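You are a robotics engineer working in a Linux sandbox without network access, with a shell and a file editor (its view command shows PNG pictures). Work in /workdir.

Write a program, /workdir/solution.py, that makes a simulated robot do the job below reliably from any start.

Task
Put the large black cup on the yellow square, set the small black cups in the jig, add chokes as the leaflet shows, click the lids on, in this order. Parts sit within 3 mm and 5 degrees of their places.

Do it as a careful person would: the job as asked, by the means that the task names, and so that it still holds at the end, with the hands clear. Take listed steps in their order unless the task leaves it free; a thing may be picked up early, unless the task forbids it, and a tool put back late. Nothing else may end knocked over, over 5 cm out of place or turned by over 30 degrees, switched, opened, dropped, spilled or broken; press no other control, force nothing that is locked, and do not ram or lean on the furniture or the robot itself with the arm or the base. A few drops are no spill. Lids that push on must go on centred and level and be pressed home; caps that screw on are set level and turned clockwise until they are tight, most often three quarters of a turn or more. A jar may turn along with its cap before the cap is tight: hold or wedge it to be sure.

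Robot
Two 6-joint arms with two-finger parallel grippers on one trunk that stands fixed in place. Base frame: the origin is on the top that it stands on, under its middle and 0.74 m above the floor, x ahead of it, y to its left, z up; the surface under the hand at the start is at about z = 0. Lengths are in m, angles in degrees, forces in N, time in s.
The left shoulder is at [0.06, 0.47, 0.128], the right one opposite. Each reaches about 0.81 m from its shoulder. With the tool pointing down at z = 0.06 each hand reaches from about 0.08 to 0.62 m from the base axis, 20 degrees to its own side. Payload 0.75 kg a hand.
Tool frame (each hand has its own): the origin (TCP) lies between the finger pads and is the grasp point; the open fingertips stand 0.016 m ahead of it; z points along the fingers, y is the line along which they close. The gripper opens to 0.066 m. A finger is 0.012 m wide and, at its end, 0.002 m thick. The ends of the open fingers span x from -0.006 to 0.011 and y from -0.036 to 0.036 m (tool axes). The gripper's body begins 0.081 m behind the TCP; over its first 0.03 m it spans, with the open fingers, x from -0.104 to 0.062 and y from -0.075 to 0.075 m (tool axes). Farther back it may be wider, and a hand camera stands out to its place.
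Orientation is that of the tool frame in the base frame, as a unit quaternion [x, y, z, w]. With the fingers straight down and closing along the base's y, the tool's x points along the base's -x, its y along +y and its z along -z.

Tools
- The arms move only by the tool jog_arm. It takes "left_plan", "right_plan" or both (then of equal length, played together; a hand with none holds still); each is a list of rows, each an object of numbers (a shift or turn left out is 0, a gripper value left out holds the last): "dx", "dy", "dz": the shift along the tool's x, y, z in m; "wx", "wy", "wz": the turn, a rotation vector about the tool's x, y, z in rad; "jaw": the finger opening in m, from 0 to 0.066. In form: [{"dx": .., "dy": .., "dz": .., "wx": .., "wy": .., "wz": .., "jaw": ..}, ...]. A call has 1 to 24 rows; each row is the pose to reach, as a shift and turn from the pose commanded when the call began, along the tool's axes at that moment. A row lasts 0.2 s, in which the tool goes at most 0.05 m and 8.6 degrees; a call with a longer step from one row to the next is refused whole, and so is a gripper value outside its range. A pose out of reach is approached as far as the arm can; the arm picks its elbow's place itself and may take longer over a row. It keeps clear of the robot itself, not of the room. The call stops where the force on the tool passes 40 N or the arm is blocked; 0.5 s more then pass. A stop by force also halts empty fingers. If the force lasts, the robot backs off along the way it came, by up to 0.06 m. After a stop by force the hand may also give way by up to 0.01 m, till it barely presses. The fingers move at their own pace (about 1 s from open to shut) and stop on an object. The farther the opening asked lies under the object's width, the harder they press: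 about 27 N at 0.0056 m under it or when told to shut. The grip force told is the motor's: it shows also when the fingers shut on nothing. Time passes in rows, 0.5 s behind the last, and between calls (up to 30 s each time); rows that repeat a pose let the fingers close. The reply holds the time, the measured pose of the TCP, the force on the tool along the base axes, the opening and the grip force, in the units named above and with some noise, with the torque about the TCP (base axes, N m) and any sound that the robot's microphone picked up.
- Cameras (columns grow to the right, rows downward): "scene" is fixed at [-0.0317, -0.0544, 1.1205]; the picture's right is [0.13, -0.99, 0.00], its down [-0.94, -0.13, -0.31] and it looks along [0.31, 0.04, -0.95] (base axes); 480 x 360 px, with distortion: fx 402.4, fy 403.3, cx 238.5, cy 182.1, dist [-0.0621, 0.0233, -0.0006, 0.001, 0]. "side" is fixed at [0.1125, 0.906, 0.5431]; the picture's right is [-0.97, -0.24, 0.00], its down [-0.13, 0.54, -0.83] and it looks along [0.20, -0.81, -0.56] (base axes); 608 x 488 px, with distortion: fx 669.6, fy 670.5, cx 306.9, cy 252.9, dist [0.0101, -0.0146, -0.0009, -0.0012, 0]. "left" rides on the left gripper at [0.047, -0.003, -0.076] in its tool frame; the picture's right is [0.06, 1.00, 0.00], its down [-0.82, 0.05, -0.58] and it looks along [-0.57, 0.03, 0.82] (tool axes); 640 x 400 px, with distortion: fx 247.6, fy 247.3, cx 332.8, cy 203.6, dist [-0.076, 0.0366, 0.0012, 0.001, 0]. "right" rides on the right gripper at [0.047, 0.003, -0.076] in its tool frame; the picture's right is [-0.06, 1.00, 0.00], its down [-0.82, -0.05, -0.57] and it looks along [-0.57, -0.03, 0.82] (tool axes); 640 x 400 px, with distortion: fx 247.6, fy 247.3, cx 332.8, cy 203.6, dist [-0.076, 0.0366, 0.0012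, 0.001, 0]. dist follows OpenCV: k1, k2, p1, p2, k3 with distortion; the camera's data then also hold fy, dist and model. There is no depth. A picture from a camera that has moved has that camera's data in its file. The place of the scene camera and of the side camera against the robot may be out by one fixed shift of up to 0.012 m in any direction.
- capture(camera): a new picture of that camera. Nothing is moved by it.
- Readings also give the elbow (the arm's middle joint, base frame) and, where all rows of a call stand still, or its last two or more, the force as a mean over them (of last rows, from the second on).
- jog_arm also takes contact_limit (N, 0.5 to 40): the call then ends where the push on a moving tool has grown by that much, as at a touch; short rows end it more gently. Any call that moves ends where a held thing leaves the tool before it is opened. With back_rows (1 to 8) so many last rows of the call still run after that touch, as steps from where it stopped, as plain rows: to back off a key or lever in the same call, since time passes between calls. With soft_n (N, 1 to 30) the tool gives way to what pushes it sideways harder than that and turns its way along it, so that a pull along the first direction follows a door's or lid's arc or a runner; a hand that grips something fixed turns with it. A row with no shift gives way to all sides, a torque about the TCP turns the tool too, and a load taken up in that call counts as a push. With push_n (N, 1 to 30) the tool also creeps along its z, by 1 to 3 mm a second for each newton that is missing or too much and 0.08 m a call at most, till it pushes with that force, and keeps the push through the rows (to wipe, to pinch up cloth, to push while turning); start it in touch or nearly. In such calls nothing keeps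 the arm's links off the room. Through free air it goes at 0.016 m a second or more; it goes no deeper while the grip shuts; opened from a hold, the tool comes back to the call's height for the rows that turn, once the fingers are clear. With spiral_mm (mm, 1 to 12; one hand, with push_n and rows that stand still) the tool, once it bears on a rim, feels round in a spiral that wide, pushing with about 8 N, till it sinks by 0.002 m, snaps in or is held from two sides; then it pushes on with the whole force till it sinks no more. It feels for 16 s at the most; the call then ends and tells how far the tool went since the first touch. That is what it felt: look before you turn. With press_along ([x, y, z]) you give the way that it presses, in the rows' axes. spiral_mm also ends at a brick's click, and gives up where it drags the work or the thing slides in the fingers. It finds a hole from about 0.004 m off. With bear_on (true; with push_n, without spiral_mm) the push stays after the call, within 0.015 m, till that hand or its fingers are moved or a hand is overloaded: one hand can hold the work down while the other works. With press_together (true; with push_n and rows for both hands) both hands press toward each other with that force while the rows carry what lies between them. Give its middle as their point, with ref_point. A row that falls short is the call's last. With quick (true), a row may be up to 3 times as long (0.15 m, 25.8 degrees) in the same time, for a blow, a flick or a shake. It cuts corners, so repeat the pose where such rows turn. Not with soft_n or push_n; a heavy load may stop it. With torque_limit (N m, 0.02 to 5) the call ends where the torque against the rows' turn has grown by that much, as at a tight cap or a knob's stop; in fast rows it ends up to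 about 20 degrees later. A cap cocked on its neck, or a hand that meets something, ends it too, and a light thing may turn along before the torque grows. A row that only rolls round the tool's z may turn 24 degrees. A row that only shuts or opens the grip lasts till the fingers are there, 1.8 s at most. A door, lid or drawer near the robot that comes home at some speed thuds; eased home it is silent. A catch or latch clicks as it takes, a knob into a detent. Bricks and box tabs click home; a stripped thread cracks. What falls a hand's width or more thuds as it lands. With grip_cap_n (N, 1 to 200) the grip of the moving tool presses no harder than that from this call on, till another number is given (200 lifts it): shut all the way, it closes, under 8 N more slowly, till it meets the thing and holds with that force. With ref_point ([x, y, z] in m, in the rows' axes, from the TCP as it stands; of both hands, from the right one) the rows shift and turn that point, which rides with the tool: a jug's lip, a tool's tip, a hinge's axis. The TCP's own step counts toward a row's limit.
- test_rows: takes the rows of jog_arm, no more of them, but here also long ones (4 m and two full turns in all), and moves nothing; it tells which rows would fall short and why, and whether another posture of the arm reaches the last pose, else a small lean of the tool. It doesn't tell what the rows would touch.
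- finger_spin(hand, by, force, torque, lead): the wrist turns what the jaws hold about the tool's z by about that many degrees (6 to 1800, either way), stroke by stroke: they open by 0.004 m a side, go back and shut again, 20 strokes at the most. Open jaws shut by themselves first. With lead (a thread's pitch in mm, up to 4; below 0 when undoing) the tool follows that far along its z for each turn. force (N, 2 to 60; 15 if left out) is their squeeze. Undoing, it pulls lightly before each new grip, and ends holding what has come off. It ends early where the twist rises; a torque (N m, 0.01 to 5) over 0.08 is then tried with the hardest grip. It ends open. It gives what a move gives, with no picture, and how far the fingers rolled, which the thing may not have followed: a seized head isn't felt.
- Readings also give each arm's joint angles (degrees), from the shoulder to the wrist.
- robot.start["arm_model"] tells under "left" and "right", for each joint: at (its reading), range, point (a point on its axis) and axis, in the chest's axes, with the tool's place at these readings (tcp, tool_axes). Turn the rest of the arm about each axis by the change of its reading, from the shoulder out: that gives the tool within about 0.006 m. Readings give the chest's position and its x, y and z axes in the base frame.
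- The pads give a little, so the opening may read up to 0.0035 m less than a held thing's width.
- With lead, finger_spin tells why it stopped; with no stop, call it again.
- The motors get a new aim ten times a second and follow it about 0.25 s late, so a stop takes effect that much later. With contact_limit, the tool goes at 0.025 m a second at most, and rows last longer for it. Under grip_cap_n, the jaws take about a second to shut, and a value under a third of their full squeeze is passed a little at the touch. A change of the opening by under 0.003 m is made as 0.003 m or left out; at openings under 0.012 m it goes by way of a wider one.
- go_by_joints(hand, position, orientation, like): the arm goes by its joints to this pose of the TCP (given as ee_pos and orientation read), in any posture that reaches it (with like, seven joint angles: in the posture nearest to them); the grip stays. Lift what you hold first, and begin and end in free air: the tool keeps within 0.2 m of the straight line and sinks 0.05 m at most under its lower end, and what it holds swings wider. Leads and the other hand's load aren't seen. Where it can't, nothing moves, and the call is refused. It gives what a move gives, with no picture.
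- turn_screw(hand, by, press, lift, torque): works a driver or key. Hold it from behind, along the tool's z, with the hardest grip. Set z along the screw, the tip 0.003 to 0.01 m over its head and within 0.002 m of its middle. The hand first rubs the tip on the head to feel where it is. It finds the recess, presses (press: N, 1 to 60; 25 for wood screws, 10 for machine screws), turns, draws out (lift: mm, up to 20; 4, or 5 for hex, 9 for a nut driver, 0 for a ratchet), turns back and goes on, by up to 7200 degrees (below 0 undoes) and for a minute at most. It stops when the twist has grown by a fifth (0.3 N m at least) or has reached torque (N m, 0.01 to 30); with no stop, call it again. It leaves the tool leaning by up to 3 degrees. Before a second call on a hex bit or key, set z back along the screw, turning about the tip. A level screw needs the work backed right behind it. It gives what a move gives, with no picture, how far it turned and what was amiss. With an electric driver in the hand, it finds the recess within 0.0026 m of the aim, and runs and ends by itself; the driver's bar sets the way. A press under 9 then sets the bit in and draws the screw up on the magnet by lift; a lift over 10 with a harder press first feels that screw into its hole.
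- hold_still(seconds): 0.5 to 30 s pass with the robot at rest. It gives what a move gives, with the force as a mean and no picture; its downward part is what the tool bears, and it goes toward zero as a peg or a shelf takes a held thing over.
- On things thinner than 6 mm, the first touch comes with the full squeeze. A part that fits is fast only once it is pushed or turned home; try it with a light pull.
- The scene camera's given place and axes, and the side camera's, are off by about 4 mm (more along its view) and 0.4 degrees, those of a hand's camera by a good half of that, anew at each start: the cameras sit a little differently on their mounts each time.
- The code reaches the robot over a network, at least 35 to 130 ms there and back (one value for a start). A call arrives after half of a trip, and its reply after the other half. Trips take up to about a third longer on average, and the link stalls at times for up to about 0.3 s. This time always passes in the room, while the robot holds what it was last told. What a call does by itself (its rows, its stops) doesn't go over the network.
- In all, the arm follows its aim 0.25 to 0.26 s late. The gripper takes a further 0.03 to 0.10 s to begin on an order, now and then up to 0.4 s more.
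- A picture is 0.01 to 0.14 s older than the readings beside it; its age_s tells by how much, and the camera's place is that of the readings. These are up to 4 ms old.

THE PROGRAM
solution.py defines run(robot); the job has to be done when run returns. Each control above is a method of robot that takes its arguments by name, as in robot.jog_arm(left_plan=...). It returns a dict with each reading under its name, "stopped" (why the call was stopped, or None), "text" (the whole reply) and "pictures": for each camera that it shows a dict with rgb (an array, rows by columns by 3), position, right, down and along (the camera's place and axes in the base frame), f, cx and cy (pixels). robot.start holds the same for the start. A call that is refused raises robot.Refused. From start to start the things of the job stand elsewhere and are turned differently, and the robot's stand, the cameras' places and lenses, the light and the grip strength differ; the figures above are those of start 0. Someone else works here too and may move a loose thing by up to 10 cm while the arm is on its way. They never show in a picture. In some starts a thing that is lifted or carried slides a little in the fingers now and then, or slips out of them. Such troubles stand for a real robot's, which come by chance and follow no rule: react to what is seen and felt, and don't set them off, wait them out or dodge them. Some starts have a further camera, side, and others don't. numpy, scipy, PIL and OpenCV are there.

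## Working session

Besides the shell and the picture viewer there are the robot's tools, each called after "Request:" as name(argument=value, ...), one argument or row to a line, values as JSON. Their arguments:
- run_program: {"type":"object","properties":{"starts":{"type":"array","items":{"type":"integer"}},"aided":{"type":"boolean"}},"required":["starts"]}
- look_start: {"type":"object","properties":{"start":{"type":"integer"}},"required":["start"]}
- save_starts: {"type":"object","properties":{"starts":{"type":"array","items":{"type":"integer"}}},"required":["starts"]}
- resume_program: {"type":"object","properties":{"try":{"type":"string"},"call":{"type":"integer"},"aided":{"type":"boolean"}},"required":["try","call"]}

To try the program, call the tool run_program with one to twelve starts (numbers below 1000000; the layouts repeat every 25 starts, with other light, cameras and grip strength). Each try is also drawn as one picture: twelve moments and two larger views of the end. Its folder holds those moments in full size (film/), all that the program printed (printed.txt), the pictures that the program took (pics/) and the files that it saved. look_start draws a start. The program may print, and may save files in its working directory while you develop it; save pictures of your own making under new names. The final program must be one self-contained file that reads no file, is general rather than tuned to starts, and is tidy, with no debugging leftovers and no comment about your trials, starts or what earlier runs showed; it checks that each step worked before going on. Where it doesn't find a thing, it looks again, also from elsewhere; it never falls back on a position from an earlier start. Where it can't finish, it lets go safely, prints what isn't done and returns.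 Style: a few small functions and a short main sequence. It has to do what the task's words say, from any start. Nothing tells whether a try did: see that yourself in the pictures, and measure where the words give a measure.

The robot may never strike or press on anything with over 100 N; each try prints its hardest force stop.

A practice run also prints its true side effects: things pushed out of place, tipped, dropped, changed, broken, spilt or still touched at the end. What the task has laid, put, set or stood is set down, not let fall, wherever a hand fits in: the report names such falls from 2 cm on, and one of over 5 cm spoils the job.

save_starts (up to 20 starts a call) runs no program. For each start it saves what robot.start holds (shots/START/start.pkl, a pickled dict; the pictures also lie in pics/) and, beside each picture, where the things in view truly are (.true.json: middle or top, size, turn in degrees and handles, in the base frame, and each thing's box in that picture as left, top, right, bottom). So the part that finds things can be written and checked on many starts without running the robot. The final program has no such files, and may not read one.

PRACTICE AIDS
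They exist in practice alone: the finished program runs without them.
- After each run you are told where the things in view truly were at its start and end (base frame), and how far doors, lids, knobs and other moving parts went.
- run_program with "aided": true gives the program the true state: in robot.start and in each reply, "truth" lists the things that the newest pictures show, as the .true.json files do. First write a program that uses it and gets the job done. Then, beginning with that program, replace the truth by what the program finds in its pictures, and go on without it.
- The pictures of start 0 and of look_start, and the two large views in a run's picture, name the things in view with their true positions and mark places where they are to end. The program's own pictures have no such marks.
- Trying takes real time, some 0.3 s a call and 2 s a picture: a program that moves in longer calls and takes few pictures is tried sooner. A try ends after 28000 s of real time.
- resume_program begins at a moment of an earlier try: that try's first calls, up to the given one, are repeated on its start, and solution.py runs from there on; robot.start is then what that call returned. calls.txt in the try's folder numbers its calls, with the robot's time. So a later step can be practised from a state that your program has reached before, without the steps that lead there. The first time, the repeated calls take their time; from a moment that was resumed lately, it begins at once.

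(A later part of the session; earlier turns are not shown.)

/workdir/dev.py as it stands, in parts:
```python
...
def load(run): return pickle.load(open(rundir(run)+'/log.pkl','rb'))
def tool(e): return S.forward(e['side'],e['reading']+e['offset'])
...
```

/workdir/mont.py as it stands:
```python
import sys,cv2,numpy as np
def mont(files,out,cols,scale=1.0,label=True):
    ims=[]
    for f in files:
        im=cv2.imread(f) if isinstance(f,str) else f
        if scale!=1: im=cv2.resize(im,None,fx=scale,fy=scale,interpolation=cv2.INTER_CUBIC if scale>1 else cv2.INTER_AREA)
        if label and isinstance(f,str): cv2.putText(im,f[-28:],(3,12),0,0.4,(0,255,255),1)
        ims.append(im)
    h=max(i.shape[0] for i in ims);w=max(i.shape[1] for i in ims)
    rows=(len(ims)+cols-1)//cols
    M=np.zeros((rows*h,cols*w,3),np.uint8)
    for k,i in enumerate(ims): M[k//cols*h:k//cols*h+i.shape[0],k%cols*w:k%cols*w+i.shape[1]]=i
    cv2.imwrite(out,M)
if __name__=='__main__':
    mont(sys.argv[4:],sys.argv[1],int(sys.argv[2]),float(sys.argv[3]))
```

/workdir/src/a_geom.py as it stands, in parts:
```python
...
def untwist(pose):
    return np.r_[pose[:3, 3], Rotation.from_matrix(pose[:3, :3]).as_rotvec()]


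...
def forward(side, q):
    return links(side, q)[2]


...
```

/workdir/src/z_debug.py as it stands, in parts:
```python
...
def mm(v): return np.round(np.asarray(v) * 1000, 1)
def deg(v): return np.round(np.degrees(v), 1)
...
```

View /workdir/v/a.png

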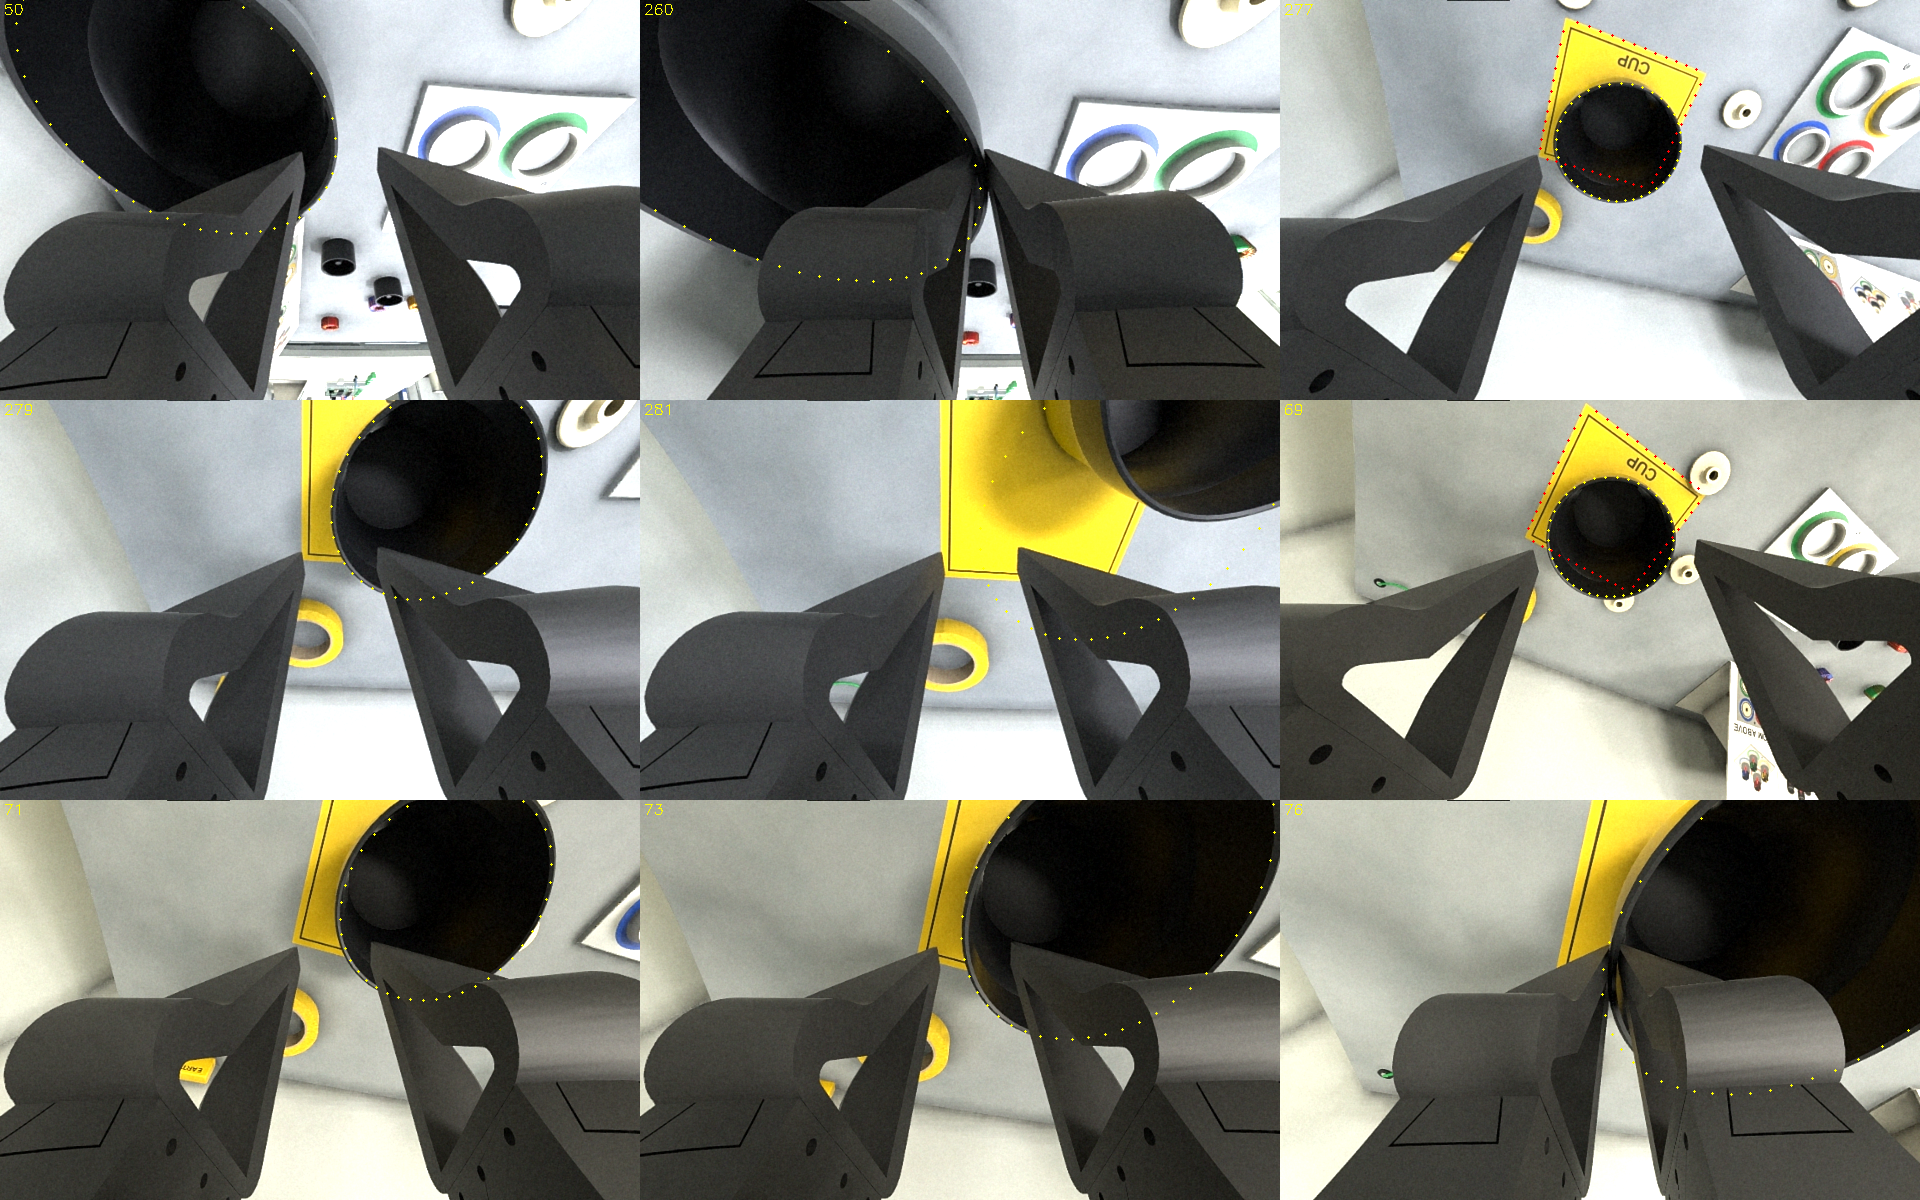

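```bash
cd /workdir; cat > t15.py <<'EOF'
from dev import *
for run,rng in (('runs/011_start2',range(257,278)),('runs/011_start3',range(45,121))):
    L=load(run);g=None
    for i in rng:
        e=L[i];T=tool(e)
        if e['grip'] is not None: g=e['grip']
        tr=[t for t in e.get('truth') or [] if t['name']=='large black cup']
        if g is not None:
            P=T@g;print(i,e['kind'],'held' if e['grip'] is not None else '    ',S.mm(P[:3,3]),S.deg(S.untwist(P)[3:5]),'w',S.mm(e['width']),'aim-q',S.mm(S.forward(e['side'],e['aim']+e['offset'])[:3,3]-T[:3,3]),e['reply'].get('right_wrist_force'),[(t['centre'],t['tilt'],t['yaw']) for t in tr])
EOF
python t15.py
```

```text
259 jog held [ 531.7 -107.2    0.7] [-0.   0.2] w 3.4 aim-q [ 1.   0.5 19.9] [6.9, 3.8, -0.2] []
260 look held [ 533.1 -105.3    1.3] [ 0.1 -0. ] w 3.4 aim-q [ 0.1 -1.3 19.5] [6.9, 3.8, -0.2] [([0.532, -0.104, 0.063], 0, 42.0)]
261 jog held [ 532.4 -104.4   22.3] [0.2 0. ] w 3.4 aim-q [ 2.6  1.2 24.9] [0.7, 0.5, -4.1] []
262 jog held [ 394.8 -332.5   38.8] [-0.  -0.9] w 3.4 aim-q [ 2.4 -1.5  9. ] [6.2, 3.6, -0.4] []
263 look held [ 395.6 -332.    38.9] [-0. -1.] w 3.4 aim-q [ 1.6 -2.1  8.9] [6.2, 3.6, -0.4] [([0.394, -0.331, 0.1], 1, -18.0)]
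264 jog held [ 394.1 -333.7   15.8] [-0.2 -0.7] w 3.4 aim-q [ 2.6 -0.3  3.5] [-0.4, 1.5, 1.8] []
265 look held [ 394.8 -333.1   15.9] [-0.1 -0.8] w 3.4 aim-q [ 2.  -0.9  3.5] [-0.4, 1.5, 1.8] [([0.393, -0.332, 0.078], 1, -18.0)]
266 jog held [ 392.2 -332.    11.1] [0.1 0. ] w 3.4 aim-q [ 3.  -0.1  3.9] [-0.1, 1.1, 1.9] []
267 look held [ 392.8 -331.7   11.1] [ 0.1 -0.1] w 3.4 aim-q [ 2.5 -0.6  3.9] [-0.1, 1.1, 1.9] [([0.392, -0.331, 0.073], 2, -18.0)]
268 jog held [ 393.4 -332.2    5.8] [ 0.2 -0.3] w 3.4 aim-q [0.9 2.4 3.7] [0.3, 0.0, 0.9] []
269 jog held [ 393.2 -332.     2. ] [ 0.2 -0.3] w 3.4 aim-q [1.1 2.5 3.5] [0.2, -1.0, 0.8] []
270 jog held [ 392.5 -330.8   -0.6] [ 0.3 -0.2] w 3.4 aim-q [1.9 1.6 2. ] [0.2, 0.0, 3.3] []
271 jog held [ 394.  -328.7   -2. ] [ 0.7 -0.4] w 3.4 aim-q [ 2.6 -2.5 -0.6] [-1.4, 2.8, 6.1] []
272 jog held [ 394.8 -326.8   -3.5] [ 1.2 -0.3] w 3.4 aim-q [ 2.4 -3.4 -3.4] [-0.5, 1.6, 12.3] []
273 jog      [ 394.7 -327.    -3.3] [ 1.2 -0.3] w 3.4 aim-q [1.2 2.8 6.3] [0.2, -1.8, -0.3] []
274 jog      [ 394.1 -326.2   -3.6] [ 1.4 -0.1] w 17.4 aim-q [1.6 2.5 6.4] [1.6, 1.4, 1.0] []
275 jog      [ 390.7 -325.2   40.1] [1.3 0.5] w 17.4 aim-q [ 3.2  2.4 12.3] [0.5, -0.3, -3.7] []
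276 jog      [ 343.9 -414.2  160.4] [-9.   6.4] w 65.8 aim-q [-1.3 -2.2  7.8] [3.8, 1.7, 0.1] []
277 look      [ 344.5 -414.   160.4] [-9.   6.3] w 65.8 aim-q [-1.9 -2.5  7.8] [3.8, 1.7, 0.1] [([0.393, -0.33, 0.063], 0, -19.0)]
47 jog held [635.2  -7.9   0.6] [0.1 0. ] w 5.5 aim-q [-1.4  3.6 14.8] [4.2, 2.0, 2.9] []
48 look held [635.   -7.7   0.7] [ 0.1 -0. ] w 5.5 aim-q [-1.2  3.3 14.8] [4.2, 2.0, 2.9] [([0.634, -0.009, 0.064], 2, 174.0)]
49 jog held [638.1  -6.7  19.7] [-0.3 -0.6] w 5.5 aim-q [-1.2  1.9 40.7] [14.7, 13.1, -1.3] []
50 jog held [ 447.6 -167.5   94.3] [-17.1  21.6] w 5.5 aim-q [-3.  -1.8 26.1] [11.6, 12.5, 1.8] []
51 jog held [ 401.9 -230.6   42. ] [ 0.6 -1.4] w 5.5 aim-q [-0.9  0.7  7.8] [1.8, 2.2, 1.5] []
52 look held [ 400.8 -230.1   41.8] [ 0.6 -1.3] w 5.5 aim-q [0.2 0.4 7.9] [1.8, 2.2, 1.5] [([0.398, -0.234, 0.107], 2, 67.0)]
53 jog held [ 398.9 -229.9   20. ] [ 0.3 -0.8] w 5.5 aim-q [ 2.5 -2.2  5.7] [0.2, 0.7, 1.2] []
54 look held [ 397.8 -229.2   19.8] [ 0.4 -0.7] w 5.5 aim-q [ 3.5 -2.6  5.8] [0.2, 0.7, 1.2] [([0.395, -0.233, 0.085], 2, 66.0)]
55 jog held [ 398.9 -230.    14.4] [ 0.4 -0.7] w 5.5 aim-q [ 2.2 -1.7  6.1] [-0.4, 0.8, 1.8] []
56 look held [ 397.9 -229.4   14.2] [ 0.5 -0.6] w 5.5 aim-q [ 3.2 -1.9  6.2] [-0.4, 0.8, 1.8] [([0.395, -0.234, 0.079], 2, 67.0)]
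57 jog held [ 396.7 -229.3   13.2] [-0.  0.] w 5.5 aim-q [ 3.4 -0.8  8.3] [-4.1, -4.8, -0.9] []
58 look held [ 395.6 -228.6   13. ] [0.1 0. ] w 5.5 aim-q [ 4.6 -1.2  8.5] [-4.1, -4.8, -0.9] [([0.394, -0.233, 0.078], 2, 67.0)]
59 jog held [ 397.  -228.5    7.9] [ 0.1 -0. ] w 5.5 aim-q [ 2.6 -2.3  8.3] [-1.9, -1.5, 0.7] []
60 jog held [ 397.2 -228.5    5.3] [ 0.1 -0. ] w 5.5 aim-q [ 2.3 -2.   6.7] [0.5, 0.9, 0.9] []
61 jog held [ 397.3 -228.6    1.5] [0.2 0.1] w 5.5 aim-q [-0.2  1.8  6.4] [0.2, 0.3, 0.5] []
62 jog held [ 397.2 -228.2   -1.1] [0.3 0.1] w 5.5 aim-q [0.  1.8 4.8] [1.0, 1.0, 2.7] []
63 jog held [ 398.6 -227.5   -1.6] [ 0.8 -0.2] w 5.1 aim-q [-0.2  0.7  0.9] [1.2, 1.0, 7.9] []
64 jog      [ 398.8 -226.8   -2. ] [1.2 0. ] w 5.1 aim-q [-1.1  2.1  7.2] [2.4, 1.7, 4.6] []
65 jog      [ 396.9 -225.2   -2.6] [1.1 0.7] w 17.2 aim-q [-0.   1.6  7.9] [2.5, 3.1, 2.1] []
66 jog      [ 392.9 -222.8   39.6] [0.9 1.7] w 17.2 aim-q [ 0.7  0.5 17.5] [-0.8, -1.8, -3.1] []
67 jog      [ 308.  -336.4  215.1] [-37.6  35.9] w 65.5 aim-q [-1.6 -3.8 10.5] [7.2, 7.4, 4.2] []
68 jog      [ 302.9 -368.2  216.8] [-38.2  40.4] w 65.5 aim-q [-2.  -3.4  9.1] [5.5, 5.4, 4.6] []
69 look      [ 303.1 -367.8  216.7] [-38.3  40.4] w 65.5 aim-q [-2.  -4.   9.4] [5.5, 5.4, 4.6] [([0.394, -0.234, 0.063], 0, 68.0)]
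70 jog      [ 340.7 -385.3  137.3] [-33.5  45.2] w 29.6 aim-q [-0.9 -1.3 11.3] [7.0, 3.8, 2.6] []
71 look      [ 341.2 -385.3  137. ] [-33.5  45.1] w 29.6 aim-q [-1.3 -1.4 11.7] [7.0, 3.8, 2.6] [([0.394, -0.234, 0.063], 0, 68.0)]
72 jog      [ 342.9 -378.8   89.2] [-33.2  45.6] w 29.6 aim-q [0.2 1.9 2.9] [0.9, 0.3, 3.3] []
73 look      [ 343.1 -378.8   89.4] [-33.2  45.6] w 29.6 aim-q [-0.   1.9  2.9] [0.9, 0.3, 3.3] [([0.394, -0.234, 0.063], 0, 68.0)]
74 jog      [ 343.5 -384.3   56.8] [-33.4  45.5] w 29.6 aim-q [ 1.8 -2.1  2.6] [0.9, 1.4, 3.1] []
75 jog held [ 393.8 -234.1    2. ] [-0.1 -0. ] w 2.7 aim-q [ 2.6 -3.1  2.6] [-0.9, 1.0, 5.2] []
76 look held [ 394.2 -234.     1.7] [-0.2 -0. ] w 2.7 aim-q [ 2.2 -3.4  2.8] [-0.9, 1.0, 5.2] [([0.396, -0.234, 0.063], 0, 66.0)]
77 jog held [ 392.8 -237.    20.3] [-0.4  0.2] w 2.3 aim-q [ 4.6 -0.3 17.8] [0.0, 1.5, -5.6] []
78 jog held [ 395.3 -225.2   38.1] [0.8 0.5] w 2.3 aim-q [3.3 4.2 9.7] [-6.2, -4.6, -2.2] []
79 look held [ 395.7 -225.1   37.9] [0.7 0.5] w 2.3 aim-q [3.1 4.  9.9] [-6.2, -4.6, -2.2] [([0.399, -0.228, 0.097], 1, 66.0)]
80 jog held [ 398.8 -226.7   17.2] [0.5 0.2] w 2.3 aim-q [ 2.1 -1.1  4.5] [0.2, 1.8, 1.3] []
81 look held [ 399.2 -226.8   17.3] [0.4 0.2] w 2.3 aim-q [ 1.7 -1.2  4.3] [0.2, 1.8, 1.3] [([0.402, -0.229, 0.076], 1, 66.0)]
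82 jog held [ 400.7 -228.2   14.2] [ 0.2 -0.2] w 2.3 aim-q [ 1.3 -1.2 13.1] [7.9, 4.2, -0.9] []
83 look held [ 401.1 -228.4   14. ] [ 0.1 -0.1] w 2.3 aim-q [ 0.9 -1.1 13.2] [7.9, 4.2, -0.9] [([0.404, -0.231, 0.073], 2, 66.0)]
84 jog held [ 400.4 -228.4   14.1] [ 0.3 -0. ] w 2.3 aim-q [ 1.1 -0.9 12.9] [6.9, 4.7, -1.0] []
85 look held [ 400.8 -228.8   13.7] [ 0.2 -0.1] w 2.3 aim-q [ 0.9 -0.8 13.2] [6.9, 4.7, -1.0] [([0.403, -0.231, 0.073], 2, 66.0)]
86 jog held [ 399.3 -230.7   13.1] [-0.1  0. ] w 2.3 aim-q [-1.1  2.1 13.3] [7.7, 3.5, -0.7] []
87 jog held [ 399.5 -228.     9. ] [0.2 0.1] w 2.3 aim-q [-0.4  3.1  4.6] [0.9, 0.2, 2.4] []
88 jog held [ 399.6 -227.5    5.9] [0.4 0.1] w 2.3 aim-q [0.3 1.  3.7] [1.4, 0.5, 1.2] []
89 jog held [ 401.4 -228.6    3.7] [ 0.4 -0.3] w 2.3 aim-q [-0.7  2.2  1.8] [0.3, -1.3, 5.4] []
90 jog held [ 402.2 -229.8    2.2] [ 0.4 -0.4] w 2.3 aim-q [-1.2  3.5 -0.7] [3.0, 0.2, 11.8] []
91 jog held [ 402.9 -229.2    2.3] [ 0.7 -0.7] w 2.3 aim-q [-1.3  3.5 -4.6] [0.5, -0.7, 16.6] []
92 jog      [ 403.  -228.9    2.4] [ 0.7 -0.8] w 2.3 aim-q [ 2.6 -0.9  8.4] [-0.6, 0.0, -0.2] []
93 jog      [ 405.1 -229.5    2. ] [ 0.7 -1.2] w 17.5 aim-q [ 1.2 -0.4  8.5] [4.9, 2.3, 1.2] []
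94 jog      [ 404.8 -231.    46.3] [ 0.3 -1.2] w 17.5 aim-q [ 2.2  0.6 16. ] [0.9, -0.6, -4.8] []
95 jog      [ 314.9 -213.2  164.2] [ 0.3 -0.5] w 65.9 aim-q [-3.8 -1.   8.2] [7.5, 4.8, 4.4] []
96 look      [ 315.1 -213.4  163.9] [ 0.1 -0.4] w 65.9 aim-q [-4.  -1.2  8.3] [7.5, 4.8, 4.4] [([0.404, -0.231, 0.063], 0, 66.0)]
97 jog      [ 402.8 -235.    82. ] [-0.7 -0.5] w 30.0 aim-q [-0.4 -2.3 11. ] [7.8, 4.5, 1.4] []
98 look      [ 403.  -235.2   82.1] [-0.8 -0.6] w 30.0 aim-q [-0.6 -2.5 10.8] [7.8, 4.5, 1.4] [([0.404, -0.231, 0.063], 0, 66.0)]
99 jog      [ 405.3 -231.8   35.5] [-0.5 -0.2] w 30.0 aim-q [1.2 0.  2.8] [-0.3, 0.6, 2.5] []
100 look      [ 405.7 -231.6   35.2] [-0.6 -0.2] w 30.0 aim-q [ 0.7 -0.4  3. ] [-0.3, 0.6, 2.5] [([0.404, -0.231, 0.063], 0, 66.0)]
101 jog      [ 402.2 -232.1    4.8] [-0.2  0.1] w 30.0 aim-q [ 1.8 -1.2  2.6] [-0.5, 1.3, 3.6] []
102 jog held [ 403.5 -229.6    3.1] [ 0.5 -0. ] w 2.3 aim-q [ 2.  -2.3  4.5] [1.9, 2.7, 5.3] []
103 look held [ 403.2 -229.5    2.9] [ 0.4 -0.1] w 2.3 aim-q [ 2.3 -2.6  4.6] [1.9, 2.7, 5.3] [([0.404, -0.231, 0.063], 0, 66.0)]
104 jog held [ 402.7 -231.6   23.6] [0.3 0. ] w 2.3 aim-q [ 4.8  0.4 17.7] [0.4, 0.9, -5.0] []
105 jog held [ 397.9 -228.7   41.4] [ 0.3 -0. ] w 2.3 aim-q [ 2.1  3.6 17.5] [-0.5, -0.4, -5.0] []
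106 look held [ 397.7 -228.2   41.8] [0.2 0. ] w 2.3 aim-q [ 2.2  3.1 17. ] [-0.5, -0.4, -5.0] [([0.399, -0.231, 0.1], 2, 67.0)]
107 jog held [ 398.3 -227.9   19.4] [0.4 0.1] w 2.3 aim-q [ 2.1 -1.1  4.2] [0.2, 1.4, 1.1] []
108 look held [ 398.5 -227.7   19.3] [0.3 0.1] w 2.3 aim-q [ 1.9 -1.5  4.2] [0.2, 1.4, 1.1] [([0.4, -0.23, 0.077], 2, 66.0)]
109 jog held [ 399.5 -229.9   15.8] [ 0.1 -0.2] w 2.3 aim-q [ 1.6 -0.2  5.2] [1.2, 1.0, 1.3] []
110 look held [ 399.7 -229.8   15.6] [-0.  -0.2] w 2.3 aim-q [ 1.5 -0.5  5.3] [1.2, 1.0, 1.3] [([0.401, -0.232, 0.074], 2, 66.0)]
111 jog held [ 397.7 -226.2   12.4] [0.7 0.3] w 2.3 aim-q [ 1.4 -0.4  4.8] [-1.6, -0.4, 0.3] []
112 jog held [ 398.7 -228.     8.3] [ 0.5 -0.1] w 2.3 aim-q [ 2.2 -1.2  4.5] [0.5, 1.7, 2.0] []
113 jog held [ 400.1 -229.9    5.2] [ 0.  -0.2] w 2.3 aim-q [-0.3  3.   3.1] [0.8, -1.2, 2.7] []
114 jog held [ 402.1 -231.5    2.8] [ 0.4 -0.4] w 2.3 aim-q [-2.8  7.7  1.9] [2.6, -2.1, 8.5] []
115 jog held [ 402.4 -231.7    2.5] [ 0.3 -0.5] w 2.3 aim-q [-1.7  5.5 -2.1] [2.6, -1.0, 12.9] []
116 jog      [ 402.3 -231.6    2.6] [ 0.3 -0.5] w 2.3 aim-q [ 2.7 -0.1  8.5] [2.1, 1.1, 1.8] []
117 jog      [ 404.2 -232.3    2.1] [ 0.2 -0.9] w 17.5 aim-q [1.5 0.3 8.6] [3.9, 1.9, -0.7] []
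118 jog      [ 403.9 -231.9   46.3] [ 0.2 -0.9] w 17.5 aim-q [ 2.7  0.5 16.2] [0.6, 0.1, -3.4] []
119 jog      [ 316.3 -213.4  162.7] [ 0.  -0.2] w 65.9 aim-q [-4.  -1.4  8.7] [6.9, 4.7, 4.4] []
120 look      [ 316.5 -213.4  162.6] [-0.1 -0.3] w 65.9 aim-q [-4.  -1.6  8.7] [6.9, 4.7, 4.4] [([0.402, -0.233, 0.063], 0, 66.0)]
```

```bash
cd /workdir; cat > t15.py <<'EOF'
from dev import *
for run,rng in (('runs/011_start3',range(70,118)),):
    L=load(run);g=None;prev=None
    for i in rng:
        e=L[i]
        f=lambda v:np.array2string(np.degrees(v),precision=2,floatmode='fixed',formatter={'float':lambda x:f'{x:6.2f}'})
        if prev is not None: print(i,e['kind'][0],'H' if e['grip'] is not None else ' ','dq',f(e['reading']-prev['reading']),'aim-q',f(e['aim']-e['reading']),e['way'].astype(int))
        prev=e
print(L[71]['reply'],L[71]['pic'])
EOF
python t15.py
```

```text
71 l   dq [  0.04   0.07  -0.03  -0.09  -0.05   0.03] aim-q [ -0.22  -1.72   0.06   0.26  -0.26  -0.05] [-1 -1  1 -1 -1  1]
72 j   dq [  0.27   1.97   6.44   0.92  -8.29  -0.40] aim-q [  0.15  -0.32  -0.12   0.16  -0.19  -0.38] [ 1  1  1  1 -1 -1]
73 l   dq [  0.03   0.06  -0.09  -0.08   0.06   0.07] aim-q [  0.12  -0.38  -0.03   0.24  -0.24  -0.45] [ 1  1  1  1 -1 -1]
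74 j   dq [ -0.58   1.15   4.86  -0.23  -6.00  -0.51] aim-q [ -0.22  -0.48   0.16  -0.32  -0.40  -0.41] [-1  1  1 -1 -1 -1]
75 j H dq [  0.24  -0.03   0.05  -0.12   0.01  -0.20] aim-q [ -0.46  -0.45   0.11  -0.21  -0.42  -0.20] [-1  1  1 -1 -1 -1]
76 l H dq [  0.07   0.13  -0.15  -0.11   0.08   0.21] aim-q [ -0.53  -0.58   0.25  -0.10  -0.49  -0.41] [-1  1  1 -1 -1 -1]
77 j H dq [ -0.19  -1.15  -2.10  -0.12   3.50  -0.23] aim-q [ -0.33  -1.74  -1.09   0.02   0.11  -0.18] [-1 -1 -1 -1  1 -1]
78 j H dq [  0.31   0.42  -3.77   1.32   3.14   0.51] aim-q [  0.14  -0.36  -1.37   0.37   0.26   0.13] [ 1  1 -1  1  1  1]
79 l H dq [  0.04   0.07  -0.07  -0.06  -0.01   0.07] aim-q [  0.10  -0.44  -1.30   0.43   0.26   0.06] [ 1  1 -1  1  1  1]
80 j H dq [ -0.10   1.17   2.31  -0.38  -3.61  -0.62] aim-q [ -0.26  -0.64   0.02  -0.02  -0.45   0.11] [-1  1  1 -1 -1 -1]
81 l H dq [  0.03   0.09  -0.16  -0.10   0.11   0.16] aim-q [ -0.29  -0.73   0.18   0.07  -0.56  -0.04] [-1  1  1 -1 -1 -1]
82 j H dq [  0.00  -0.13   0.71  -0.34  -0.85   0.62] aim-q [ -0.31  -1.83   0.01   0.17  -0.32  -0.07] [-1 -1  1 -1 -1  1]
83 l H dq [ -0.01   0.11  -0.12  -0.06   0.06   0.05] aim-q [ -0.30  -1.93   0.12   0.23  -0.38  -0.12] [-1 -1  1 -1 -1  1]
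84 j H dq [ -0.12  -0.09   0.14   0.20  -0.04  -0.22] aim-q [ -0.18  -1.84   0.05  -0.01  -0.34  -0.40] [-1 -1  1 -1 -1 -1]
85 l H dq [  0.02   0.03  -0.00  -0.10  -0.04   0.06] aim-q [ -0.20  -1.87   0.05   0.10  -0.30  -0.46] [-1 -1  1 -1 -1 -1]
86 j H dq [  0.01  -0.12   0.26  -0.21   0.07  -0.09] aim-q [  0.23  -1.75  -0.15   0.21   0.13  -0.44] [ 1 -1  1 -1  1 -1]
87 j H dq [  0.07   0.36   0.36   0.33  -0.82   0.03] aim-q [  0.18  -0.61  -0.04   0.49  -0.25  -0.53] [ 1  1  1  1 -1 -1]
88 j H dq [ -0.02   0.21   0.33   0.11  -0.58  -0.24] aim-q [  0.20  -0.61   0.13  -0.20  -0.38  -0.29] [ 1  1  1 -1 -1 -1]
89 j H dq [ -0.17  -0.04   0.47  -0.11  -0.77  -0.11] aim-q [  0.37  -0.36   0.15  -0.10  -0.32   0.22] [ 1  1  1 -1 -1  1]
90 j H dq [ -0.17  -0.01   0.31  -0.04  -0.42  -0.14] aim-q [  0.53  -0.13   0.32  -0.06  -0.60   0.36] [ 1  1  1 -1 -1  1]
91 j H dq [ -0.07  -0.23   0.34   0.13  -0.51  -0.09] aim-q [  0.60   0.33   0.46  -0.19  -0.80   0.45] [ 1  1  1 -1 -1  1]
92 j   dq [  0.05  -0.05   0.06  -0.03  -0.12  -0.16] aim-q [ -0.09  -0.89  -0.40  -0.39   0.01   0.01] [0 0 0 0 0 0]
93 j   dq [ -0.04   0.01   0.01  -0.22  -0.32   0.01] aim-q [ -0.05  -0.90  -0.42  -0.17   0.34   0.01] [0 0 0 0 0 0]
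94 j   dq [  0.09  -1.93  -6.06  -0.35   8.11   0.11] aim-q [ -0.14  -1.55  -0.92   0.18   0.09  -0.01] [ 0 -1 -1  0  1  1]
95 j   dq [  8.87  -9.03 -10.91   0.30  20.64  -6.13] aim-q [  0.28  -1.36   0.06  -0.12  -0.07  -0.31] [ 1 -1  1  0 -1 -1]
96 l   dq [  0.05   0.16  -0.17  -0.10   0.18   0.08] aim-q [  0.23  -1.52   0.24  -0.01  -0.24  -0.39] [ 1 -1  1  0 -1 -1]
97 j   dq [ -8.82   8.48   4.60  -0.81 -12.89   6.93] aim-q [ -0.25  -1.49  -0.06  -0.04  -0.15  -0.14] [-1 -1  1 -1 -1  1]
98 l   dq [  0.08   0.09  -0.16  -0.14   0.12   0.06] aim-q [ -0.33  -1.59   0.10   0.10  -0.27  -0.20] [-1 -1  1 -1 -1  1]
99 j   dq [ -0.12   1.90   6.42   0.51  -8.15  -0.31] aim-q [ -0.21  -0.34  -0.06   0.30  -0.28  -0.19] [-1  1  1  1 -1 -1]
100 l   dq [  0.07   0.15  -0.17  -0.10   0.08   0.11] aim-q [ -0.28  -0.49   0.11   0.40  -0.36  -0.30] [-1  1  1  1 -1 -1]
101 j   dq [ -0.16   0.78   4.97   0.42  -5.68  -0.20] aim-q [ -0.31  -0.51   0.21   0.12  -0.59  -0.36] [-1  1  1  1 -1 -1]
102 j H dq [ -0.05  -0.00   0.38   0.42  -0.62  -0.11] aim-q [ -0.27  -0.51  -0.18  -0.30   0.03  -0.25] [-1  1  1  1 -1 -1]
103 l H dq [  0.11  -0.02   0.03  -0.10   0.01   0.17] aim-q [ -0.38  -0.49  -0.21  -0.19   0.02  -0.42] [-1  1  1  1 -1 -1]
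104 j H dq [ -0.20  -1.04  -2.61  -0.05   3.79  -0.42] aim-q [ -0.18  -1.72  -1.03  -0.14  -0.17   0.00] [-1 -1 -1  1  1 -1]
105 j H dq [  0.65  -1.18  -1.82   0.00   2.90  -0.08] aim-q [  0.24  -1.59  -1.17   0.18   0.08   0.36] [ 1 -1 -1 -1  1  1]
106 l H dq [  0.10   0.07  -0.19  -0.04   0.21   0.18] aim-q [  0.14  -1.66  -0.98   0.22  -0.12   0.18] [ 1 -1 -1 -1  1  1]
107 j H dq [ -0.10   0.96   3.06   0.15  -4.02  -0.01] aim-q [ -0.24  -0.57  -0.04  -0.06  -0.38   0.37] [-1  1  1 -1 -1  1]
108 l H dq [  0.07   0.12  -0.16  -0.08   0.12   0.13] aim-q [ -0.31  -0.68   0.13   0.02  -0.50   0.24] [-1  1  1 -1 -1  1]
109 j H dq [ -0.09  -0.07   0.73  -0.33  -0.85  -0.02] aim-q [ -0.22  -0.61  -0.16   0.20  -0.19   0.35] [-1  1  1 -1 -1  1]
110 l H dq [  0.07   0.06  -0.07  -0.08   0.05   0.19] aim-q [ -0.29  -0.68  -0.08   0.28  -0.24   0.17] [-1  1  1 -1 -1  1]
111 j H dq [ -0.07   0.26   0.45   0.85  -0.62  -0.21] aim-q [ -0.22  -0.62  -0.07   0.17  -0.22  -0.06] [-1  1  1  1 -1 -1]
112 j H dq [ -0.04  -0.05   0.81  -0.34  -1.03  -0.05] aim-q [ -0.18  -0.37  -0.37  -0.23   0.10   0.46] [-1  1  1 -1 -1  1]
113 j H dq [  0.02   0.29   0.10  -0.46  -0.25   0.41] aim-q [  0.30  -0.46   0.03   0.23  -0.36   0.05] [ 1  1  1 -1 -1  1]
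114 j H dq [ -0.51  -0.04   0.60   0.26  -0.90  -0.44] aim-q [  0.81  -0.20  -0.07   0.70  -0.16   0.01] [ 1  1  1  1 -1 -1]
115 j H dq [  0.06  -0.03   0.06  -0.15  -0.11   0.11] aim-q [  0.75   0.05   0.34   0.11  -0.75   0.37] [ 1  1  1 -1 -1  1]
116 j   dq [  0.02   0.01  -0.03   0.00   0.02  -0.09] aim-q [ -0.03  -0.92  -0.38  -0.33  -0.15   0.14] [0 0 0 0 0 0]
117 j   dq [  0.04   0.00   0.03  -0.33  -0.30   0.03] aim-q [ -0.06  -0.92  -0.40   0.00   0.15   0.11] [0 0 0 0 0 0]
{'stopped': None, 'clock': 149.6, 'left_ee_pos': [0.2964, 0.4687, 0.2497], 'left_orientation': [-0.006, 0.995, -0.011, 0.098], 'left_wrist_force': [-0.2, -0.4, -0.6], 'left_torque': [0.01, 0.01, 0.05], 'left_width': 0.0659, 'left_grasp_force': 0.0, 'left_joint angles': [-0.9, -30.6, 0.0, 115.0, 1.5, 84.3, -0.3], 'left_elbow': [-0.0411, 0.4678, 0.417], 'right_ee_pos': [0.4189, -0.2975, 0.2015], 'right_orientation': [-0.196, 0.98, -0.032, 0.0], 'right_wrist_force': [7.0, 3.8, 2.6], 'right_torque': [-0.01, 0.1, 0.07], 'right_width': 0.0296, 'right_grasp_force': 0.1, 'right_joint angles': [27.4, 8.2, 0.0, 84.8, -3.5, 88.0, 4.9], 'right_elbow': [0.15, -0.423, 0.416], "right joints allow a turn about the tool's z of": [170.0, -180.0], 'chest position': [0.0001, 0.0, 0.1281], 'chest axes': [[1.0, 0.0, 0.0], [0.0, 1.0, 0.0], [0.0, 0.0, 1.0]]} {'position': array([ 0.3732, -0.3077,  0.2766]), 'right': array([-0.33  ,  0.9418, -0.0636]), 'down': array([0.7636, 0.306 , 0.5685]), 'along': array([ 0.555 ,  0.1391, -0.8201]), 'f': 247.6, 'cx': 332.8, 'cy': 203.6, 'fy': 247.3, 'dist': array([-0.076 ,  0.0366,  0.0012,  0.001 ,  0.    ]), 'model': 'radial', 'age_s': 0.048}
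```

```bash
cd /workdir; cp solution.py /tmp/sol_keep.py; cat > solution.py <<'EOF'
def run(robot):
    r=robot.capture(camera='left')
    print({k:v for k,v in r.items() if k!='pictures'})
    for i in range(3):
        r=robot.hold_still(seconds=0.5)
        print(r['left_ee_pos'],r['left_orientation'],r['left_joint angles'])
    print(robot.start['left_ee_pos'],robot.start['left_orientation'],robot.start['left_joint angles'])
    for p in (robot.start['pictures']['left'],robot.capture(camera='left')['pictures']['left']): print(p['position'],p['right'],p['along'])
EOF
```

```text
(no output)
```

Request:
run_program(
  starts=[3],
  aided=true,
)

```text
start 3: the program ran to its end; ended at 4 s after 5 calls; force stops 0; side effects: none; picture: runs/012_start3/film.png
truly, at the start (base frame, m): large black cup middle [0.636, -0.009, 0.063], turned 175.0 degrees; yellow square top [0.396, -0.23, 0.0], turned -90.0 degrees; small black cup middle [0.444, 0.241, 0.018], turned 34.0 degrees; red choke middle [0.287, 0.417, 0.011], turned -163.0 degrees; small black cup middle [0.225, 0.273, 0.018], turned -61.0 degrees; blue choke middle [0.443, 0.376, 0.011], turned 173.0 degrees; small black cup middle [0.341, 0.28, 0.018], turned -100.0 degrees; yellow choke middle [0.156, 0.614, 0.011], turned -121.0 degrees; small black cup middle [0.059, 0.199, 0.018], turned -136.0 degrees; green choke middle [0.406, 0.561, 0.011], turned 109.0 degrees; cream lid middle [0.508, -0.145, 0.012], turned -144.0 degrees; cream lid middle [0.403, -0.084, 0.012], turned -136.0 degrees; cream lid middle [0.28, -0.152, 0.012], turned 125.0 degrees; cream lid middle [0.148, -0.196, 0.012], turned 130.0 degrees; leaflet middle [0.61, 0.365, 0.133], turned -89.0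 degrees; masking tape middle [0.606, -0.32, 0.013], turned -90.0 degrees
truly, at the end (base frame, m): large black cup middle [0.636, -0.009, 0.063], turned 175.0 degrees; yellow square top [0.396, -0.23, 0.0], turned -90.0 degrees; small black cup middle [0.444, 0.241, 0.018], turned 34.0 degrees; red choke middle [0.287, 0.417, 0.011], turned -163.0 degrees; small black cup middle [0.225, 0.273, 0.018], turned -61.0 degrees; blue choke middle [0.443, 0.376, 0.011], turned 173.0 degrees; small black cup middle [0.341, 0.28, 0.018], turned -100.0 degrees; yellow choke middle [0.156, 0.614, 0.011], turned -121.0 degrees; small black cup middle [0.059, 0.199, 0.018], turned -136.0 degrees; green choke middle [0.406, 0.561, 0.011], turned 109.0 degrees; cream lid middle [0.508, -0.145, 0.012], turned -144.0 degrees; cream lid middle [0.403, -0.084, 0.012], turned -136.0 degrees; cream lid middle [0.28, -0.152, 0.012], turned 125.0 degrees; cream lid middle [0.148, -0.196, 0.012], turned 130.0 degrees; leaflet middle [0.61, 0.365, 0.133], turned -89.0 degrees; masking tape middle [0.606, -0.32, 0.013], turned -90.0 degrees
black cup', 'centre': [0.444, 0.241, 0.018], 'size': [0.052, 0.052, 0.036], 'yaw': 34.0, 'tilt': 0, 'foot_top_z': [0.0, 0.036]}, {'name': 'red choke', 'centre': [0.287, 0.417, 0.011], 'size': [0.043, 0.043, 0.022], 'yaw': -163.0, 'tilt': 0, 'foot_top_z': [0.0, 0.022]}, {'name': 'small black cup', 'centre': [0.225, 0.273, 0.018], 'size': [0.052, 0.052, 0.036], 'yaw': -61.0, 'tilt': 0, 'foot_top_z': [0.0, 0.036]}, {'name': 'blue choke', 'centre': [0.443, 0.376, 0.011], 'size': [0.043, 0.043, 0.022], 'yaw': 173.0, 'tilt': 0, 'foot_top_z': [0.0, 0.022]}, {'name': 'small black cup', 'centre': [0.341, 0.28, 0.018], 'size': [0.052, 0.052, 0.036], 'yaw': -100.0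, 'tilt': 0, 'foot_top_z': [0.0, 0.036]}, {'name': 'yellow choke', 'centre': [0.156, 0.614, 0.011], 'size': [0.043, 0.043, 0.022], 'yaw': -121.0, 'tilt': 0, 'foot_top_z': [0.0, 0.022]}, {'name': 'small black cup', 'centre': [0.059, 0.199, 0.018], 'size': [0.052, 0.052, 0.036], 'yaw': -136.0, 'tilt': 0, 'foot_top_z': [0.0, 0.036]}, {'name': 'green choke', 'centre': [0.406, 0.561, 0.011], 'size': [0.043, 0.043, 0.022], 'yaw': 109.0, 'tilt': 0, 'foot_top_z': [0.0, 0.022]}, {'name': 'cream lid', 'centre': [0.508, -0.145, 0.012], 'size': [0.052, 0.052, 0.023], 'yaw': -144.0, 'tilt': 0, 'foot_top_z': [0.0, 0.023]}, {'name': 'cream lid', 'centre': [0.403, -0.084, 0.012], 'size': [0.052, 0.052, 0.023], 'yaw': -136.0, 'tilt': 0, 'foot_top_z': [0.0, 0.023]}, {'name': 'cream lid', 'centre': [0.28, -0.152, 0.012], 'size': [0.052, 0.052, 0.023], 'yaw': 125.0, 'tilt': 0, 'foot_top_z': [0.0, 0.023]}, {'name': 'cream lid', 'centre': [0.148, -0.196, 0.012], 'size': [0.052, 0.052, 0.023], 'yaw': 130.0, 'tilt': 0, 'foot_top_z': [0.0, 0.023]}, {'name': 'leaflet', 'centre': [0.61, 0.365, 0.133], 'size': [0.42, 0.193, 0.265], 'yaw': -89.0, 'tilt': 0, 'foot_top_z': [0.0, 0.265]}, {'name': 'masking tape', 'centre': [0.606, -0.32, 0.013], 'size': [0.112, 0.112, 0.025], 'yaw': -90.0, 'tilt': 0, 'foot_top_z': [0.0, 0.025]}]}
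[0.3936, 0.2902, 0.213] [0.001, 1.0, 0.006, -0.01] [28.3, 4.6, 0.0, 87.1, -0.1, 89.5, 28.2]
[0.3936, 0.2902, 0.213] [0.001, 1.0, 0.006, -0.01] [28.3, 4.7, 0.0, 87.1, -0.1, 89.5, 28.2]
[0.3936, 0.2902, 0.2131] [0.001, 1.0, 0.006, -0.01] [28.3, 4.7, 0.0, 87.1, -0.1, 89.5, 28.2]
[0.3936, 0.2902, 0.213] [0.001, 1.0, 0.006, -0.01] [28.3, 4.6, 0.0, 87.2, -0.1, 89.5, 28.2]
[0.3477 0.2877 0.2878] [-0.0593  0.9981  0.013 ] [ 0.5596  0.044  -0.8276]
[0.3478 0.2877 0.2879] [-0.0594  0.9981  0.013 ] [ 0.5596  0.0441 -0.8276]
```

```bash
cd /workdir; cut -c1-900 runs/012_start3/printed.txt | head -3
```

```text
{'stopped': None, 'text': 'taken', 'taken': '', 'truth': [{'name': 'large black cup', 'centre': [0.636, -0.009, 0.063], 'size': [0.13, 0.13, 0.125], 'yaw': 175.0, 'tilt': 0, 'foot_top_z': [0.0, 0.125]}, {'name': 'yellow square', 'top': [0.396, -0.23, 0.0], 'size': [0.18, 0.18], 'yaw': -90.0}, {'name': 'small black cup', 'centre': [0.444, 0.241, 0.018], 'size': [0.052, 0.052, 0.036], 'yaw': 34.0, 'tilt': 0, 'foot_top_z': [0.0, 0.036]}, {'name': 'red choke', 'centre': [0.287, 0.417, 0.011], 'size': [0.043, 0.043, 0.022], 'yaw': -163.0, 'tilt': 0, 'foot_top_z': [0.0, 0.022]}, {'name': 'small black cup', 'centre': [0.225, 0.273, 0.018], 'size': [0.052, 0.052, 0.036], 'yaw': -61.0, 'tilt': 0, 'foot_top_z': [0.0, 0.036]}, {'name': 'blue choke', 'centre': [0.443, 0.376, 0.011], 'size': [0.043, 0.043, 0.022], 'yaw': 173.0, 'tilt': 0, 'foot_top_z': [0.0, 0.022]}, {'name': 'small black cup', 'cent
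[0.3936, 0.2902, 0.213] [0.001, 1.0, 0.006, -0.01] [28.3, 4.6, 0.0, 87.1, -0.1, 89.5, 28.2]
[0.3936, 0.2902, 0.213] [0.001, 1.0, 0.006, -0.01] [28.3, 4.7, 0.0, 87.1, -0.1, 89.5, 28.2]
```

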